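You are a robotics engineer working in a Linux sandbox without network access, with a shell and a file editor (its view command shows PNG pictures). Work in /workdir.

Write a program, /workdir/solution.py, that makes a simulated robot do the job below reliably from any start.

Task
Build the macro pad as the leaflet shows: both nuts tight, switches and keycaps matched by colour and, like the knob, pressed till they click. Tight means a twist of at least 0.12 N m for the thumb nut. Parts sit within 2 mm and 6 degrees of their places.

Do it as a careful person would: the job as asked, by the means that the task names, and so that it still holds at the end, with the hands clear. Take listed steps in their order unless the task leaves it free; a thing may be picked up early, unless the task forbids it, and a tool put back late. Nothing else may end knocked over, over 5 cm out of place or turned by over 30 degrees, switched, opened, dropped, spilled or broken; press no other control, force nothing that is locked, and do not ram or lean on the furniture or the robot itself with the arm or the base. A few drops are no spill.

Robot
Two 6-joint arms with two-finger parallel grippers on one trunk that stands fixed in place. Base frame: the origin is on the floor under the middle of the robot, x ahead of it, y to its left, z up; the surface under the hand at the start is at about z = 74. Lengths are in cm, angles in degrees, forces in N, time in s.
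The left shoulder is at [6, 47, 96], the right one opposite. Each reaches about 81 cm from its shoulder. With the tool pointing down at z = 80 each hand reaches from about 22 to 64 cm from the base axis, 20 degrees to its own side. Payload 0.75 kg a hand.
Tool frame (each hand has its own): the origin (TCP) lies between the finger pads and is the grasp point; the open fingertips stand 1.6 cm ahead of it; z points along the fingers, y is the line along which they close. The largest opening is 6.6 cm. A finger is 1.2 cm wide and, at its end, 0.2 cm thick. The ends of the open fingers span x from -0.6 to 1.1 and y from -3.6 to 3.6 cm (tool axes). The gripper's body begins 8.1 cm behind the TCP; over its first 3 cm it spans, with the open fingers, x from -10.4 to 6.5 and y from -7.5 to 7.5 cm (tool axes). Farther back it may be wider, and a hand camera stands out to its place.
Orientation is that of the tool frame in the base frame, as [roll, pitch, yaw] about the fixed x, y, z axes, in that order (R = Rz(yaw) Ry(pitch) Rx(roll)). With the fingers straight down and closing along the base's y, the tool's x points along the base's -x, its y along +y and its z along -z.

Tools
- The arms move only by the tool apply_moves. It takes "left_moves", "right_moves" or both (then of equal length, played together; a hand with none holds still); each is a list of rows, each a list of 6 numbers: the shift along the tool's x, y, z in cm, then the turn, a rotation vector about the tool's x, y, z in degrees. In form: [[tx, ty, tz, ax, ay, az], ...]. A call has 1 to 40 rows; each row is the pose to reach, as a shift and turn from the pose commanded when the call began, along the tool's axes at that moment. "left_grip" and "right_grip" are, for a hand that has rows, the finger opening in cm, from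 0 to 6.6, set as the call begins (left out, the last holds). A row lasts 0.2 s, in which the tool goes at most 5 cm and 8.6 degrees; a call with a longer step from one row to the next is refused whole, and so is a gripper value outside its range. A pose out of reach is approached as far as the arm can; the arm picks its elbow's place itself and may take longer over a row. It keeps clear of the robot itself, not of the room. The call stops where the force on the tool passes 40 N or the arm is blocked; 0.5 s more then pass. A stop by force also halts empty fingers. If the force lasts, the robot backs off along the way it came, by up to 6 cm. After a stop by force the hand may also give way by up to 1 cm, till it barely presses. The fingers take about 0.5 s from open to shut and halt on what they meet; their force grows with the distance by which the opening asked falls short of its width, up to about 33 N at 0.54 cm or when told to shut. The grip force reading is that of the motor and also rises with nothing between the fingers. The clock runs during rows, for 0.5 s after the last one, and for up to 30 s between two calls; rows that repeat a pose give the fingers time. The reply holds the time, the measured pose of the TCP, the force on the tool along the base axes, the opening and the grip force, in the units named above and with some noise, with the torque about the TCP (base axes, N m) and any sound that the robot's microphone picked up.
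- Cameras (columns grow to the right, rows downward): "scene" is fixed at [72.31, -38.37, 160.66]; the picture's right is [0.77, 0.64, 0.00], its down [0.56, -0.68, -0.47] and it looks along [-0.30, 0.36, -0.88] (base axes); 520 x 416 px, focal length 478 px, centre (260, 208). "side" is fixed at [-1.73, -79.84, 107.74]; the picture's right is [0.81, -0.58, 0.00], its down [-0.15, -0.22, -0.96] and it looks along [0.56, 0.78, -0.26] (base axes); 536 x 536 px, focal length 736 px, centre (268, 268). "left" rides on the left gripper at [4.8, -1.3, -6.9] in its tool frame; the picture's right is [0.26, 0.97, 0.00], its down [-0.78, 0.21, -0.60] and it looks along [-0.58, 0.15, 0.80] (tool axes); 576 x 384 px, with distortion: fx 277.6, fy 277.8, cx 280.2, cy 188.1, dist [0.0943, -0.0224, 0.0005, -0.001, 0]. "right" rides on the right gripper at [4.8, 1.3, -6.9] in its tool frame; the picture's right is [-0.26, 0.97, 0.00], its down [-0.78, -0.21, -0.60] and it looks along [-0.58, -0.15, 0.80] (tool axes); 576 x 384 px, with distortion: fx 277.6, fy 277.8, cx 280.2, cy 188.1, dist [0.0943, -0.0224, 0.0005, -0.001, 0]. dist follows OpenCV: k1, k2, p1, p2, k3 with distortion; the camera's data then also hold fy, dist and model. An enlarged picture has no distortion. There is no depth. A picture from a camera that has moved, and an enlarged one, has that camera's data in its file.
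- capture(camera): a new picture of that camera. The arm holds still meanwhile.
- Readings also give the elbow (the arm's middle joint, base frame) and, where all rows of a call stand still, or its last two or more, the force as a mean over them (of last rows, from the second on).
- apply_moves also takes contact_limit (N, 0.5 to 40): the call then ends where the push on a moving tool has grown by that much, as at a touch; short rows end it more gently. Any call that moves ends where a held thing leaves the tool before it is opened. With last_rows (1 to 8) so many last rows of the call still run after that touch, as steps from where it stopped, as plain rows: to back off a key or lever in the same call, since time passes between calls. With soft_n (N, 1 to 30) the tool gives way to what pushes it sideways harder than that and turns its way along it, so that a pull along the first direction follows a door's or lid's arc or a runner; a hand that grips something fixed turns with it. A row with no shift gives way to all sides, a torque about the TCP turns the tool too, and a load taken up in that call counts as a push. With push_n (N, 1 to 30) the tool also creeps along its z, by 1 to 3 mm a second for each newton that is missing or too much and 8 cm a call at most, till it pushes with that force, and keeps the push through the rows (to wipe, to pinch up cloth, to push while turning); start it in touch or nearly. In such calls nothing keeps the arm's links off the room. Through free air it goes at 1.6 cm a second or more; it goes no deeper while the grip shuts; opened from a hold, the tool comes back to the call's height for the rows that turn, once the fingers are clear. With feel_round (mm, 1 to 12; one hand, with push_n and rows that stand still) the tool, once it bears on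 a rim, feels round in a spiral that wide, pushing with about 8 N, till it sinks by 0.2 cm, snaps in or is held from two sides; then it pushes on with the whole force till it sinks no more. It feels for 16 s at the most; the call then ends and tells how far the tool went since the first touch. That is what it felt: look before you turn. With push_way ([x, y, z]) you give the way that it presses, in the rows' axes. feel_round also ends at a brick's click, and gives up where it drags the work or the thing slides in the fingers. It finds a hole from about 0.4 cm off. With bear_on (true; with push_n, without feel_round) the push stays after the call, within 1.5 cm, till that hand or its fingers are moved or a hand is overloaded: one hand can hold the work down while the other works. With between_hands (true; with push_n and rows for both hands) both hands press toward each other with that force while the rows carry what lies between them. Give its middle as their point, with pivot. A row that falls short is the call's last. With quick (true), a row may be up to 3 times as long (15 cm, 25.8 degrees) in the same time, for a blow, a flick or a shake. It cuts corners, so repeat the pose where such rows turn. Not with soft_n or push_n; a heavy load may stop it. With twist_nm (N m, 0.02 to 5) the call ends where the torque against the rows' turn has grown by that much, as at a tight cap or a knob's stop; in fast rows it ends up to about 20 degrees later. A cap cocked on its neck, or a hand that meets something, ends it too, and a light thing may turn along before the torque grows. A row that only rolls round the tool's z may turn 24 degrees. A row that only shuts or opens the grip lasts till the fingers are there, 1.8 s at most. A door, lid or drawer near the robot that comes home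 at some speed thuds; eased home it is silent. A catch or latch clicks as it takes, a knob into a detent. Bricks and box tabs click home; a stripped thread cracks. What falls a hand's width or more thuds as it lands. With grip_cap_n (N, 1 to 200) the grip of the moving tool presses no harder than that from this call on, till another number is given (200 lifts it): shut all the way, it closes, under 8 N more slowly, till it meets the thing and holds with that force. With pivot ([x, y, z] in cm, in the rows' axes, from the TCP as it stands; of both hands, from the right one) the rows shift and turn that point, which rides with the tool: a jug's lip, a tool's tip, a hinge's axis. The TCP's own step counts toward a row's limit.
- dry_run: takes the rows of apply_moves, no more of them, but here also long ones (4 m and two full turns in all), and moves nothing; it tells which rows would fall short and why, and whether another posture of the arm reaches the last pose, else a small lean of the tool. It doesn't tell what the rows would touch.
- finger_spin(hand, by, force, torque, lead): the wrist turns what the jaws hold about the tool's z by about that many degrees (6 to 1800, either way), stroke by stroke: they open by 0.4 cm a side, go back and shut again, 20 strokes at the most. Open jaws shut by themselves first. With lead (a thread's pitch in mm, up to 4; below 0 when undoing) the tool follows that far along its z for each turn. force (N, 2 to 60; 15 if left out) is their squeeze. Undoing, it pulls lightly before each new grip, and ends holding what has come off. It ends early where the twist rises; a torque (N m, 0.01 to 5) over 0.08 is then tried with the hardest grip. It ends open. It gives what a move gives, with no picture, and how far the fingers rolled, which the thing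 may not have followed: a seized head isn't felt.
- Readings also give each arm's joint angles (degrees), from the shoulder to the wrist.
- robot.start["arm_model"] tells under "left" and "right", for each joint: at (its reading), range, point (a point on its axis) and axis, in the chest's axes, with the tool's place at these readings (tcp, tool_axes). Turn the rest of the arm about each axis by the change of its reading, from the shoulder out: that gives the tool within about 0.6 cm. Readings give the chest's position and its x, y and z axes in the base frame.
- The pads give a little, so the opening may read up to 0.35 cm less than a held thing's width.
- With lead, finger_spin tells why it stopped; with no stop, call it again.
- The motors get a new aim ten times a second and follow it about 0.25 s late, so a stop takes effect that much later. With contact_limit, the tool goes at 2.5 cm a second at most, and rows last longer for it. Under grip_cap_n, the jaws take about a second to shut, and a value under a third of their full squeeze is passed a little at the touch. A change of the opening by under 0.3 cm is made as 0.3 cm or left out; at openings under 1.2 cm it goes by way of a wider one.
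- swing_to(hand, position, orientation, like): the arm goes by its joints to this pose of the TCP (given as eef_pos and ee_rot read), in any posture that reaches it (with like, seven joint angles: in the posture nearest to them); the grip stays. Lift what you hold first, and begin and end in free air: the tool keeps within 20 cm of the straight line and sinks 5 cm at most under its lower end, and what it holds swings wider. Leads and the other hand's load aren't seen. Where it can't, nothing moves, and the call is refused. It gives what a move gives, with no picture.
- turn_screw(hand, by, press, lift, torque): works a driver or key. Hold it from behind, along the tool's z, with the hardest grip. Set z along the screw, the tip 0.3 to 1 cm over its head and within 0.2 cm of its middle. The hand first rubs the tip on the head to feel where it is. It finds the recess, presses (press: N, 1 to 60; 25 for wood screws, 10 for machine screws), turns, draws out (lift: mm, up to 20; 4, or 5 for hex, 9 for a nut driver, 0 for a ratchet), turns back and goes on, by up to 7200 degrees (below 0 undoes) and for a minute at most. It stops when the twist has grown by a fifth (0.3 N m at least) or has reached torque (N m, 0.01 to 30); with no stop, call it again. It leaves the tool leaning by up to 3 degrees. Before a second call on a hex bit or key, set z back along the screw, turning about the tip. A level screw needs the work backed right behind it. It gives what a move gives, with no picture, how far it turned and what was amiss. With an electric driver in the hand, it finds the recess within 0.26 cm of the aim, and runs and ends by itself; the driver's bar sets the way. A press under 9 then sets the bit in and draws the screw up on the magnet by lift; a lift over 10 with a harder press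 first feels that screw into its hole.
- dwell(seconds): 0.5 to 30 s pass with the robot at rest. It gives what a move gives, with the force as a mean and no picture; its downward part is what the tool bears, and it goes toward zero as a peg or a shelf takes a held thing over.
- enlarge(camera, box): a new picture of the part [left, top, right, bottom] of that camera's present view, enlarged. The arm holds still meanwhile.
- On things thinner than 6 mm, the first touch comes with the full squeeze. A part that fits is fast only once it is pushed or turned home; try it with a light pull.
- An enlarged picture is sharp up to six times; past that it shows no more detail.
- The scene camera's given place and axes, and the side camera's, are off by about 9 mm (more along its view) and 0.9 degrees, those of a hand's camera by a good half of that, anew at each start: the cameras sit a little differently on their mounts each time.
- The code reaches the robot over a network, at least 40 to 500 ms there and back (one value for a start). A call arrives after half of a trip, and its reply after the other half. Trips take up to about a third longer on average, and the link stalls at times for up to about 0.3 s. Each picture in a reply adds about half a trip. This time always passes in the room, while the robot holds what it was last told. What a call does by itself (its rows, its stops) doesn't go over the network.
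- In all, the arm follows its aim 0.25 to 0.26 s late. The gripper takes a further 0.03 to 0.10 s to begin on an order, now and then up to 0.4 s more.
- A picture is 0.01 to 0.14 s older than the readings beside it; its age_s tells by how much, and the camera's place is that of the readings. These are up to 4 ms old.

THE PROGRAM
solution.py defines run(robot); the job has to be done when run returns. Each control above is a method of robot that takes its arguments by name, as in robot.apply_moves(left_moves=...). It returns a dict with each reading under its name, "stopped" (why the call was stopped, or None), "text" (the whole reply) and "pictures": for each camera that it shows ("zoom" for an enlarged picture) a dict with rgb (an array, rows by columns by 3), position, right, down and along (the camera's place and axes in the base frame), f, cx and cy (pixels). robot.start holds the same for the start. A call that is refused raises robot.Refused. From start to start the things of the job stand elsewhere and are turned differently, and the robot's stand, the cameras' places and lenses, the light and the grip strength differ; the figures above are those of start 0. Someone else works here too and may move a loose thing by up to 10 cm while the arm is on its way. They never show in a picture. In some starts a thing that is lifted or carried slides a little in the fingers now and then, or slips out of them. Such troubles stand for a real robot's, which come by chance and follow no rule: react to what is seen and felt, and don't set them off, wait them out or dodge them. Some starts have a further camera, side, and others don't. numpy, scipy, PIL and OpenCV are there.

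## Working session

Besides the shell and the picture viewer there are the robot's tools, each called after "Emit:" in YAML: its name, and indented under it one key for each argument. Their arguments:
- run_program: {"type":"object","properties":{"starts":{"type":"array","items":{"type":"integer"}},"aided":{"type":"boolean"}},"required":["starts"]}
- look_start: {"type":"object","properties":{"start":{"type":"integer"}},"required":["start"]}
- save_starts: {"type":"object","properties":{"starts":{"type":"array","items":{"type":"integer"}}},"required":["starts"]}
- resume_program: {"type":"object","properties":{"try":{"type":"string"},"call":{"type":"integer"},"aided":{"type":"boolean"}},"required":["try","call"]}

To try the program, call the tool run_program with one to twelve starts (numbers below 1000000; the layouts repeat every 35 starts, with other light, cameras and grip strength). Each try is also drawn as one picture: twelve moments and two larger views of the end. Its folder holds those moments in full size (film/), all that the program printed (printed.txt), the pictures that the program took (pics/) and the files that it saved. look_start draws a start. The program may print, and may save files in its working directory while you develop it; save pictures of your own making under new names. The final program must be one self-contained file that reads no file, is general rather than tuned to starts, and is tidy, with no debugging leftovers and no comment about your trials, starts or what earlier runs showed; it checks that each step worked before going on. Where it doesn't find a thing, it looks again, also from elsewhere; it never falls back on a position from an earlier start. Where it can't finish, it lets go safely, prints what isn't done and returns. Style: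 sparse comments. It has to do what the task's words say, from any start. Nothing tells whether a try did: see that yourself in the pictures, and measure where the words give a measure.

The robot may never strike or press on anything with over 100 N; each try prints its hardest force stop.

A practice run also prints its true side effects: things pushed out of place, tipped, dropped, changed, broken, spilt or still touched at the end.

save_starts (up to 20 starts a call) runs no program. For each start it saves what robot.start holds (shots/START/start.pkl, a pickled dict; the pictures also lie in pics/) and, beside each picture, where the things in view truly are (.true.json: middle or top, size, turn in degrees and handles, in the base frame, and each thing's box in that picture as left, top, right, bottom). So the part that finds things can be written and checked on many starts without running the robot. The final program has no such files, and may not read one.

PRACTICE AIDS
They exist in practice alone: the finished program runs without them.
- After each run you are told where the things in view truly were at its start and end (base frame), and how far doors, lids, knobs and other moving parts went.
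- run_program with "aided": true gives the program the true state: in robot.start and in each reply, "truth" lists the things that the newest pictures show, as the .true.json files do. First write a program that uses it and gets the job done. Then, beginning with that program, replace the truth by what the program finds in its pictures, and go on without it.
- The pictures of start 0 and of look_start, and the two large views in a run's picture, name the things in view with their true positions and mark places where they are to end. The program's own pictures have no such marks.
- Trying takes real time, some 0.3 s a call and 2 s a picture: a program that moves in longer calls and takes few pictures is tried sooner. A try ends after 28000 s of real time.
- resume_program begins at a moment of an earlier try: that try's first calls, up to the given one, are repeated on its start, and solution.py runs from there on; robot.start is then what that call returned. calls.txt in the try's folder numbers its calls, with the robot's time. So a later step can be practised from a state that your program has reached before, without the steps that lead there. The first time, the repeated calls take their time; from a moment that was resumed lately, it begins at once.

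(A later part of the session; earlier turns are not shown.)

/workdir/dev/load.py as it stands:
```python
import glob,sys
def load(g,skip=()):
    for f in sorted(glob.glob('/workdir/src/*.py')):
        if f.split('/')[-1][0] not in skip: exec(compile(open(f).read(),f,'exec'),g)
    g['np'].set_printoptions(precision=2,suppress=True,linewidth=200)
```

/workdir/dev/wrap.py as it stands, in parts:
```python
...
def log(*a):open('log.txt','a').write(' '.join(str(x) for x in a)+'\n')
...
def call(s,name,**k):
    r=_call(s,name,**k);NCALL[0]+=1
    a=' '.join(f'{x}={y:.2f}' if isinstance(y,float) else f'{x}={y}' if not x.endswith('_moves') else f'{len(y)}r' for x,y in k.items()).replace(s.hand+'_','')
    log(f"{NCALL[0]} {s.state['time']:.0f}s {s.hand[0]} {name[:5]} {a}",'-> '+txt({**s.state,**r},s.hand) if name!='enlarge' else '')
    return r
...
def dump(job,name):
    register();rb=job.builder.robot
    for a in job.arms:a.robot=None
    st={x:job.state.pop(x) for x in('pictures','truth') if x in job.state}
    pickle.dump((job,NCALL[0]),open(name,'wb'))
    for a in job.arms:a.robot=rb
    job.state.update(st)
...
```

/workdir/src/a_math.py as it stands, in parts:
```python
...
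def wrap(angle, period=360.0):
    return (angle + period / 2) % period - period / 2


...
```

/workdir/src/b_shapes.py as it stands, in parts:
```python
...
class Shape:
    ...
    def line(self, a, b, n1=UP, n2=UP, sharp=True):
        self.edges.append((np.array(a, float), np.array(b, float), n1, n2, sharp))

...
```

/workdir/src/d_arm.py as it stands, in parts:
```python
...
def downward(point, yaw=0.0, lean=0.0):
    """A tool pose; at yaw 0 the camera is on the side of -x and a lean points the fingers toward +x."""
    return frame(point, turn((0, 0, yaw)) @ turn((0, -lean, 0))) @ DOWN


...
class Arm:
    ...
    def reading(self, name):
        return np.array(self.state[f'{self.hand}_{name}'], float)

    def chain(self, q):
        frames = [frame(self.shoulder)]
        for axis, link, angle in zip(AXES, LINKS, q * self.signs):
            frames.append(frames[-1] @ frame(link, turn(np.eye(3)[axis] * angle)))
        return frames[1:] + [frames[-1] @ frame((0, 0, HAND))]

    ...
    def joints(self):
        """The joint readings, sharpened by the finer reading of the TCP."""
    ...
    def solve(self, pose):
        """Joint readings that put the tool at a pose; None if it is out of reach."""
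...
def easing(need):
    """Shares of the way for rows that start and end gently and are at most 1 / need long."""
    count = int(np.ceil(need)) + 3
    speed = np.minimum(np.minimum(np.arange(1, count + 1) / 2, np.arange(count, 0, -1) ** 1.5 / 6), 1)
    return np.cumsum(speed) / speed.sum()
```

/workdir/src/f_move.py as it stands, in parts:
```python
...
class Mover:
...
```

```bash
cd /workdir
cut -c1-230 runs/030_start0/log.txt | sed -n '1,200p' | grep -v '^[0-9]* [0-9]*s . enlar' | awk 'NR<14 || NR>45'
```

```text
1 4s l apply 17r -> [26.0, 39.75, 98.12] F[1.9, -2.0, 0.7] Tz0.05 w6.59 g0.2 
2 6s l apply 4r grip=5.00 -> [26.02, 39.82, 98.12] F[2.0, -1.4, -0.7] Tz0.07 w5.0 g0.1 
      search pad 0.99 215 [-1.24  0.13  1.69 -0.39  0.21  0.03] 
4 7s l apply 4r grip=2.00 -> [25.94, 39.89, 98.09] F[1.7, -2.1, 1.0] Tz0.05 w1.99 g0.1 
      search pad 0.98 272 [ 0.   -0.01 -0.   -0.09  0.17  0.03] 
6 10s r apply 11r -> [26.02, -40.12, 98.21] F[2.5, 1.6, 1.7] Tz-0.03 w6.59 g0.1 
7 12s r apply 4r grip=5.00 -> [25.93, -40.14, 98.23] F[0.7, 1.2, 0.0] Tz-0.02 w5.0 g0.0 
      search pad 0.97 221 [-0.73  0.09  0.74 -0.2  -0.1   0.14] 
9 13s r apply 4r grip=2.00 -> [25.99, -40.13, 98.22] F[2.7, 1.8, 0.9] Tz-0.03 w1.99 g0.1 
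      search pad 0.97 295 [ 0.01  0.   -0.02  0.01  0.   -0.04] 
>> survey  [9]
11 16s r apply 9r grip=6.60 -> [24.56, -33.78, 102.84] F[-1.8, -1.6, -1.3] Tz-0.02 w6.59 g0.0 
13 18s r apply 10r grip=6.60 -> [36.29, -32.61, 103.45] F[-4.0, -1.5, -2.6] Tz-0.05 w6.59 g0.0 
58 87s l apply 22r -> [25.59, 39.45, 98.04] F[3.0, -2.0, 1.2] Tz-0.02 w6.59 g0.1 
59 92s r apply 20r grip=6.60 -> [47.81, -8.47, 100.11] F[-6.3, -5.5, -2.6] Tz-0.06 w6.59 g0.1 
      search case 0.66 846 [ 0.01  1.28 -1.84  3.49 -1.73  5.68] 
      fit case 0.65 1412 [ 0.02 -0.01  0.03 -0.07 -0.06 -0.02] 
61 94s r apply 9r grip=6.60 -> [51.25, -5.32, 91.39] F[-5.9, -6.3, -1.2] Tz0.07 w6.59 g0.0 
      search case 0.72 789 [-0.41  0.26 -1.11 -0.17 -0.21  5.95] 
      fit case 0.73 1315 [ 0.   -0.    0.    0.01 -0.03 -0.01] 
63 99s r apply 18r grip=6.60 -> [48.39, -2.43, 91.44] F[7.5, 8.3, 0.7] Tz-0.11 w6.59 g0.1 
      search case 0.74 596 [-0.42  0.36 -1.07 -0.43  0.19  6.21] 
      fit case 0.73 996 [-0.    0.   -0.    0.01  0.02  0.01] 
>> find_large plate  [66]
65 104s r apply 21r -> [26.91, -40.2, 98.19] F[3.4, 1.8, 0.6] Tz0.05 w6.59 g0.0 
66 108s l apply 17r grip=6.60 -> [48.61, 23.92, 102.24] F[-5.5, 2.7, -2.2] Tz0.07 w6.59 g0.1 
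      search plate 0.86 500 [  0.07  -0.12  -2.    -0.45  -0.48 100.71] 
      fit plate 0.86 833 [-0.   -0.   -0.01 -0.04  0.    0.  ] 
      fit plate 0.98 835 [-0.   -0.    0.   -0.18  0.02 -0.02] 
68 113s l apply 19r grip=6.60 -> [47.13, 19.7, 92.54] F[-1.4, 1.5, 0.8] Tz0.05 w6.59 g0.0 
      search plate 0.98 490 [ 0.16  0.22 -1.3  -0.09 -0.29  5.96] 
      fit plate 0.98 818 [ 0.  0. -0.  0.  0.  0.] 
70 118s l apply 20r grip=6.60 -> [50.12, 23.77, 93.06] F[-4.4, 1.3, -0.2] Tz-0.01 w6.59 g0.1 
      search plate 0.98 606 [ 0.12  0.17 -1.28 -0.15  0.19  6.07] 
      fit plate 0.98 1010 [-0. -0.  0. -0.  0.  0.] 
<< find_large plate
>> find_large board  [78]
72 121s l apply 11r grip=6.60 -> [40.2, 17.84, 102.28] F[1.2, -0.8, -1.0] Tz-0.01 w6.59 g0.2 
      search board 0.7 357 [-0.09  0.95 -2.13 18.51 -1.73 29.63] 
      fit board 0.7 593 [ 0.    0.    0.01  0.   -0.05  0.04] 
      fit board 0.79 575 [ 0.    0.   -0.01 -0.06  0.16 -0.02] 
74 126s l apply 21r grip=6.60 -> [37.56, 14.32, 92.66] F[-0.7, -0.3, 0.9] Tz0.03 w6.59 g0.2 
      search board 0.89 403 [-0.05  0.68 -1.15  0.41 -0.17  5.98] 
      fit board 0.89 669 [ 0.    0.   -0.    0.02  0.    0.  ] 
76 131s l apply 20r grip=6.60 -> [41.47, 17.65, 93.04] F[0.4, -0.2, 1.3] Tz-0.06 w6.59 g0.2 
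      search board 0.88 363 [-0.    0.62 -1.09 -0.23 -0.07  6.  ] 
      fit board 0.88 608 [-0.   -0.   -0.   -0.01  0.02  0.01] 
<< find_large board
things plate [49.6 20.9] -80 0.00 | board [40.3 15. ] -151 0.00 | blue switch [ 27.8 -28.8] 40 0.71 | pink switch [ 37.1 -19.9] 17 0.77 | orange switch [ 42.6 -22.7] 24 0.73 | yellow switch [ 45.7 -19.1] 61 0.81 | blue cap [ 49.5 
>> choose nut [89]
<< choose 
>> take nut way(left a315 s0 l0 o3.1 c0.0 [36.  6.]) [89]
78 138s l apply 15r grip=3.07 -> [45.19, 3.35, 80.5] F[-1.1, 1.6, 1.7] Tz0.06 w3.1 g0.1 
      identify nut 0.77 225 [-0.01  0.01  0.09  0.32 -0.19 -1.36] None
80 139s l apply 5r -> [45.37, 3.33, 77.83] F[-1.6, 1.9, 2.1] Tz-0.01 w3.1 g0.0 
81 140s l apply 2r -> [45.24, 3.29, 77.09] F[-8.2, 7.7, 0.9] Tz0.05 w3.1 g0.1 
82 142s l apply contact_limit=6 7r -> [45.4, 3.34, 75.84] F[2.4, -1.6, 1.1] Tz-0.01 w3.1 g0.0 
83 143s l apply 2r -> [45.4, 3.33, 75.83] F[0.0, -1.0, 0.1] Tz0.02 w3.1 g0.0 
84 144s l apply 2r -> [45.36, 3.33, 75.7] F[5.4, -6.0, -1.3] Tz0.06 w3.1 g0.1 
85 145s l apply 2r -> [45.19, 3.3, 75.78] F[1.2, -1.2, -2.3] Tz0.0 w3.1 g0.0 
86 146s l apply 2r -> [45.14, 3.45, 75.58] F[-0.4, -0.4, -1.9] Tz0.08 w3.1 g0.1 
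87 147s l apply 2r -> [45.19, 3.36, 75.74] F[-1.1, 0.5, -2.4] Tz-0.02 w3.1 g0.1 
88 148s l apply 3r grip=0.00 -> [45.36, 3.18, 75.97] F[6.2, -6.7, -0.5] Tz-0.03 w1.65 g33.0 
89 150s l apply 5r -> [45.27, 3.19, 78.91] F[3.1, -2.8, -2.4] Tz-0.01 w1.65 g32.9 
<< take True
>> put_down  [101]
90 152s l apply 9r -> [36.62, 6.09, 78.8] F[4.1, -5.9, -2.1] Tz0.05 w1.65 g32.7 
>> gauge [103]
      fit nut 0.21 312 [ 0.12 -0.05 -0.01  0.75 -8.27 -0.07] 
      search nut 0.73 275 [0.22 0.01 0.19 0.36 0.36 0.03] 
<< gauge 
92 154s l apply 5r -> [36.55, 6.2, 76.72] F[0.3, -1.2, 1.7] Tz0.02 w1.65 g33.4 
93 155s l apply contact_limit=3 10r -> [36.41, 6.37, 76.68] F[-2.5, 3.1, 0.3] Tz-0.06 w1.65 g32.6 stopped in row 2 (left hand): the force on the tool changed by as much as was asked; the c
94 156s l apply 1r -> [36.48, 6.27, 76.74] F[-1.5, 2.2, -2.0] Tz-0.03 w1.65 g32.5 
95 157s l apply 2r grip=3.00 -> [36.46, 6.16, 76.79] F[1.2, -1.2, -1.5] Tz0.06 w2.96 g0.0 
96 159s l apply 7r -> [36.6, 5.93, 80.52] F[2.2, -2.3, -2.2] Tz-0.05 w2.96 g0.0 
<< put_down 
>> tow left   (-11.086554390135442-4.592201188381076j)  [109]
97 162s l apply 11r grip=2.20 -> [52.47, 7.6, 83.88] F[-6.7, 5.0, 0.4] Tz-0.06 w2.17 g0.0 
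      search case 0.74 737 [-0.03  0.03  0.03  0.18  0.07  0.06] 
      fit case 0.73 1227 [-0.    0.   -0.    0.02  0.    0.  ] 
99 164s l apply 6r -> [53.39, 6.98, 79.89] F[-6.5, 5.3, 1.0] Tz0.0 w2.17 g0.1 
100 165s l apply 2r -> [53.57, 7.08, 79.99] F[-4.6, 4.5, 0.9] Tz-0.02 w2.17 g0.1 
101 166s l apply 2r -> [53.57, 7.15, 79.5] F[-6.6, 5.9, 1.4] Tz0.06 w2.17 g0.0 
102 168s l apply contact_limit=8 8r -> [53.99, 6.72, 77.99] F[-6.4, 5.8, 0.9] Tz0.02 w2.17 g0.1 
103 169s l apply 2r -> [54.11, 6.74, 77.85] F[-2.2, 1.6, 1.9] Tz-0.05 w2.17 g0.0 
104 170s l apply 2r -> [53.91, 6.77, 77.66] F[-7.9, 6.2, 1.4] Tz0.0 w2.17 g0.0 
105 171s l apply 3r grip=0.00 -> [53.95, 6.81, 77.65] F[-6.4, 5.3, 1.6] Tz0.0 w0.42 g33.0 
106 176s l apply 21r -> [44.04, 2.9, 77.39] F[7.7, -4.8, -3.3] Tz0.0 w0.42 g32.9 
107 177s l apply 1r -> [44.0, 2.89, 77.43] F[-4.2, 4.2, -3.1] Tz-0.06 w0.42 g32.8 
108 178s l apply 2r grip=2.80 -> [43.99, 2.91, 77.42] F[-1.0, 1.2, 0.1] Tz-0.01 w2.81 g0.1 
109 180s l apply 6r -> [42.84, 3.51, 83.08] F[5.0, -5.2, -2.3] Tz-0.05 w2.81 g0.1 
      search case 0.38 373 [ 0.01 -0.36 -0.17  1.46 -0.34 13.11] 
      fit case 0.46 619 [ 0.04 -0.11 -0.07 -0.14 -0.3  -1.17] 
111 183s l apply 12r grip=6.60 -> [45.04, 6.45, 99.91] F[0.6, -0.1, -1.8] Tz-0.02 w6.59 g0.1 
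      search case 0.79 301 [-0.3  -0.76  0.03  0.14  0.2  -5.36] 
      fit case 0.8 498 [-0.04  0.    0.05  0.06 -0.09  0.  ] 
<< tow 
>> choose nut [128]
<< choose 
>> take nut way(left a0 s0 l0 o3.1 c0.0 [27.  1.]) [128]
113 188s l apply 15r grip=3.07 -> [36.68, 5.95, 80.71] F[0.4, 0.7, 2.0] Tz0.03 w3.1 g0.1 
      identify nut 0.75 225 [-0.01  0.13  0.    0.29 -0.12 -0.94] None
115 189s l apply 5r -> [36.54, 6.13, 77.76] F[1.1, -1.5, 1.3] Tz-0.01 w3.1 g0.0 
116 190s l apply 2r -> [36.56, 6.12, 77.55] F[0.2, -0.8, 2.3] Tz0.0 w3.1 g0.0 
117 191s l apply 2r -> [36.41, 6.27, 77.58] F[-2.8, 2.5, 0.3] Tz-0.01 w3.1 g0.0 
118 193s l apply contact_limit=6 8r -> [36.66, 6.22, 75.99] F[0.1, -0.1, 2.0] Tz-0.04 w3.1 g0.1 
119 194s l apply 2r -> [36.46, 6.3, 76.0] F[-1.2, 1.5, 0.2] Tz-0.02 w3.1 g0.0 
120 196s l apply 3r grip=0.00 -> [36.49, 6.23, 76.01] F[2.2, -3.4, 2.6] Tz0.08 w1.65 g32.7 
121 197s l apply 5r -> [36.35, 6.34, 78.56] F[0.0, 0.4, -2.4] Tz-0.05 w1.65 g32.6 
<< take True
>> put_down  [137]
122 201s l apply 15r -> [27.48, 1.2, 79.22] F[1.2, -0.9, 1.1] Tz0.0 w1.65 g32.4 
>> gauge [141]
      fit nut 0.75 273 [ 0.09  0.01 -0.05  0.23  0.25  0.02] 
<< gauge 
124 202s l apply 5r -> [27.47, 1.27, 76.73] F[0.6, -0.2, 2.1] Tz0.06 w1.65 g33.1 
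125 204s l apply contact_limit=3 8r -> [27.42, 1.27, 76.72] F[0.7, -1.4, 0.0] Tz0.02 w1.65 g32.7 stopped in row 3 (left hand): the force on the tool changed by as much as was asked; the c
126 204s l apply 1r -> [27.38, 1.3, 76.92] F[-1.3, 1.2, -0.5] Tz-0.05 w1.65 g33.8 
127 206s l apply 2r grip=3.00 -> [27.43, 1.22, 76.94] F[0.7, -1.4, -1.2] Tz0.01 w2.96 g0.0 
128 208s l apply 7r -> [27.49, 0.92, 80.66] F[0.3, 0.2, -2.6] Tz-0.01 w2.96 g0.1 
<< put_down 
>> tow left   (-18.01565088397009+7.462326931119254j)  [147]
129 211s l apply 14r grip=2.20 -> [43.77, 2.27, 83.97] F[-7.5, 7.7, -0.3] Tz0.06 w2.17 g0.0 
```

```bash
cd /workdir; cat > solution.py <<'EOF'
import sys; sys.path.insert(0,'/workdir/dev')
from load import load; load(globals())
import pickle
def run(robot):
    m=Mover(robot);a=m.builder;C=[a.chain(a.joints())[-1]];L=[]
    def go(aims,tag,**k):
        rows=[gap(C[0],a.chain(q)[-1]).tolist() for q in aims];a.call('apply_moves',left_moves=rows,**k);C[0]=a.chain(aims[-1])[-1]
        L.append((tag,a.state['time'],aims[-1],a.joints(),a.reading('wrist_force')))
    q0=a.joints();q=a.solve(downward((42,12,84),-40))
    go([q0+(q-q0)*s for s in easing(14)],'move')
    for i in range(8):go([q],'hold')
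    for d in np.r_[np.arange(0.1,2.05,0.1),np.arange(1.9,-2.05,-0.1)]:go([q+d],'ramp')
    for i in range(8):go([q-2],'hold')
    last=-2
    for d in (2,-2,2,0,-2,0,1,0,-1):
        go([q+last+(d-last)*s for s in easing(3)],'jump');last=d
        for i in range(5):go([q+d],'hold')
        a.call('dwell',seconds=8);L.append(('dwell',a.state['time'],q+d,a.joints(),a.reading('wrist_force')))
    pickle.dump((q,L),open('id.pkl','wb'))
EOF
```

```text
(no output)
```

Emit:
run_program:
  starts: [0,3,7]

```text
start 0: the program ran to its end; ended at 188 s after 140 calls; force stops 0; side effects: none; picture: runs/031_start0/film.png
truly, at the start (base frame, cm): macro pad case middle [53.7, -0.1, 75.6], turned -90.0 degrees; circuit board middle [40.5, 14.5, 76.4], turned -151.0 degrees; switch plate middle [49.5, 21.2, 75.5], turned -79.0 degrees; thumb nut middle [38.1, -16.1, 74.5], turned 19.0 degrees; thumb nut middle [44.8, 3.1, 74.5], turned -123.0 degrees; pad switch middle [36.9, -4.0, 74.8], turned 94.0 degrees; pad switch middle [33.4, -11.2, 74.8], turned -12.0 degrees; pad switch middle [37.4, -19.8, 74.8], turned 108.0 degrees; pad switch middle [28.1, -28.8, 74.8], turned 131.0 degrees; pad switch middle [46.0, -18.9, 74.8], turned -119.0 degrees; pad switch middle [38.4, -11.8, 74.8], turned -106.0 degrees; pad switch middle [42.9, -22.5, 74.8], turned -66.0 degrees; pad keycap middle [43.6, -8.2, 74.6], turned -169.0 degrees; pad keycap middle [53.5, -17.5, 74.6], turned -151.0 degrees; pad keycap middle [49.8, -24.3, 74.6], turned -92.0 degrees; pad keycap middle [51.7, -28.2, 74.6], turned -98.0 degrees
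truly, at the end (base frame, cm): macro pad case middle [53.7, -0.1, 75.6], turned -90.0 degrees; circuit board middle [40.5, 14.5, 76.4], turned -151.0 degrees; switch plate middle [49.5, 21.2, 75.5], turned -79.0 degrees; thumb nut middle [38.1, -16.1, 74.5], turned 19.0 degrees; thumb nut middle [44.8, 3.1, 74.5], turned -123.0 degrees; pad switch middle [36.9, -4.0, 74.8], turned 94.0 degrees; pad switch middle [33.4, -11.2, 74.8], turned -12.0 degrees; pad switch middle [37.4, -19.8, 74.8], turned 108.0 degrees; pad switch middle [28.1, -28.8, 74.8], turned 131.0 degrees; pad switch middle [46.0, -18.9, 74.8], turned -119.0 degrees; pad switch middle [38.4, -11.8, 74.8], turned -106.0 degrees; pad switch middle [42.9, -22.5, 74.8], turned -66.0 degrees; pad keycap middle [43.6, -8.2, 74.6], turned -169.0 degrees; pad keycap middle [53.5, -17.5, 74.6], turned -151.0 degrees; pad keycap middle [49.8, -24.3, 74.6], turned -92.0 degrees; pad keycap middle [51.7, -28.2, 74.6], turned -98.0 degrees

start 3: the program ran to its end; ended at 244 s after 140 calls; force stops 0; side effects: none; picture: runs/031_start3/film.png
truly, at the start (base frame, cm): macro pad case middle [53.6, 16.0, 75.6], turned -85.0 degrees; circuit board middle [41.7, 43.9, 76.2], turned -85.0 degrees; switch plate middle [50.5, 38.7, 75.5], turned -78.0 degrees; thumb nut middle [39.5, 7.7, 74.5], turned 111.0 degrees; thumb nut middle [47.1, 5.1, 74.5], turned -47.0 degrees; pad switch middle [42.1, -6.2, 74.8], turned 56.0 degrees; pad switch middle [38.8, 1.1, 74.8], turned -158.0 degrees; pad switch middle [33.7, -0.8, 74.8], turned -27.0 degrees; pad switch middle [37.3, -20.4, 74.8], turned -96.0 degrees; pad switch middle [38.1, 12.7, 74.8], turned -51.0 degrees; pad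 switch middle [51.1, -9.7, 74.8], turned -108.0 degrees; pad switch middle [46.8, -8.6, 74.8], turned -51.0 degrees; pad keycap middle [43.7, 12.0, 74.6], turned -73.0 degrees; pad keycap middle [48.0, -3.6, 74.6], turned -90.0 degrees; pad keycap middle [54.1, -1.4, 74.6], turned -5.0 degrees; pad keycap middle [45.3, -13.4, 74.6], turned -162.0 degrees
truly, at the end (base frame, cm): macro pad case middle [53.6, 16.0, 75.6], turned -85.0 degrees; circuit board middle [41.7, 43.9, 76.2], turned -85.0 degrees; switch plate middle [50.5, 38.7, 75.5], turned -78.0 degrees; thumb nut middle [39.5, 7.7, 74.5], turned 111.0 degrees; thumb nut middle [47.1, 5.1, 74.5], turned -47.0 degrees; pad switch middle [42.1, -6.2, 74.8], turned 56.0 degrees; pad switch middle [38.8, 1.1, 74.8], turned -158.0 degrees; pad switch middle [33.7, -0.8, 74.8], turned -27.0 degrees; pad switch middle [37.3, -20.4, 74.8], turned -96.0 degrees; pad switch middle [38.1, 12.7, 74.8], turned -51.0 degrees; pad switch middle [51.1, -9.7, 74.8], turned -108.0 degrees; pad switch middle [46.8, -8.6, 74.8], turned -51.0 degrees; pad keycap middle [43.7, 12.0, 74.6], turned -73.0 degrees; pad keycap middle [48.0, -3.6, 74.6], turned -90.0 degrees; pad keycap middle [54.1, -1.4, 74.6], turned -5.0 degrees; pad keycap middle [45.3, -13.4, 74.6], turned -162.0 degrees

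start 7: the program ran to its end; ended at 241 s after 140 calls; force stops 0; side effects: none; picture: runs/031_start7/film.png
truly, at the start (base frame, cm): macro pad case middle [52.7, 7.8, 75.6], turned -95.0 degrees; circuit board middle [40.5, 16.4, 75.3], turned 23.0 degrees; switch plate middle [53.3, 30.8, 75.5], turned -81.0 degrees; thumb nut middle [43.8, 2.7, 74.5], turned 91.0 degrees; thumb nut middle [44.4, -3.2, 74.5], turned -28.0 degrees; pad switch middle [38.0, 2.9, 74.8], turned 93.0 degrees; pad switch middle [40.7, -4.8, 74.8], turned -2.0 degrees; pad switch middle [34.3, -5.8, 74.8], turned -89.0 degrees; pad switch middle [39.8, -28.3, 74.8], turned 158.0 degrees; pad switch middle [59.3, 4.7, 74.8], turned -67.0 degrees; pad switch middle [50.0, -3.8, 74.8], turned -92.0 degrees; pad switch middle [41.9, -8.6, 74.8], turned -42.0 degrees; pad keycap middle [46.5, -9.1, 74.6], turned -78.0 degrees; pad keycap middle [53.4, -7.7, 74.6], turned -55.0 degrees; pad keycap middle [47.8, -18.0, 74.6], turned -113.0 degrees; pad keycap middle [56.0, -15.9, 74.6], turned 26.0 degrees
truly, at the end (base frame, cm): macro pad case middle [52.7, 7.8, 75.6], turned -95.0 degrees; circuit board middle [40.5, 16.4, 75.3], turned 23.0 degrees; switch plate middle [53.3, 30.8, 75.5], turned -81.0 degrees; thumb nut middle [43.8, 2.7, 74.5], turned 91.0 degrees; thumb nut middle [44.4, -3.2, 74.5], turned -28.0 degrees; pad switch middle [38.0, 2.9, 74.8], turned 93.0 degrees; pad switch middle [40.7, -4.8, 74.8], turned -2.0 degrees; pad switch middle [34.3, -5.8, 74.8], turned -89.0 degrees; pad switch middle [39.8, -28.3, 74.8], turned 158.0 degrees; pad switch middle [59.3, 4.7, 74.8], turned -67.0 degrees; pad switch middle [50.0, -3.8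, 74.8], turned -92.0 degrees; pad switch middle [41.9, -8.6, 74.8], turned -42.0 degrees; pad keycap middle [46.5, -9.1, 74.6], turned -78.0 degrees; pad keycap middle [53.4, -7.7, 74.6], turned -55.0 degrees; pad keycap middle [47.8, -18.0, 74.6], turned -113.0 degrees; pad keycap middle [56.0, -15.9, 74.6], turned 26.0 degrees
```

```bash
cd /workdir; python3 -c "import matplotlib; print(matplotlib.__version__)"; cat > /tmp/p.py <<'EOF'
import pickle,numpy as np,cv2
im=np.full((6*200,3*620,3),255,np.uint8)
for c,s in enumerate((0,3,7)):
    q,L=pickle.load(open(f'/workdir/runs/031_start{s}/id.pkl','rb'))
    A=np.array([l[2] for l in L])-q;Q=np.array([l[3] for l in L])-q
    for j in range(6):
        X=c*620+10+np.arange(len(L))*4.3;y=lambda v:j*200+100-v*32
        cv2.line(im,(c*620,j*200),(c*620+620,j*200),(0,0,0))
        for v in(-2,-1,0,1,2):cv2.line(im,(c*620,int(y(v))),(c*620+610,int(y(v))),(225,225,225))
        for V,col in((A[:,j],(200,120,0)),(Q[:,j],(0,0,220))):
            cv2.polylines(im,[np.int32(np.c_[X,y(V)]*8)],False,col,1,cv2.LINE_AA,3)
cv2.imwrite('/workdir/view/m.png',im)
EOF
python3 /tmp/p.py
```

```text
Traceback (most recent call last):
  File "<string>", line 1, in <module>
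    import matplotlib; print(matplotlib.__version__)
    ^^^^^^^^^^^^^^^^^
ModuleNotFoundError: No module named 'matplotlib'
```

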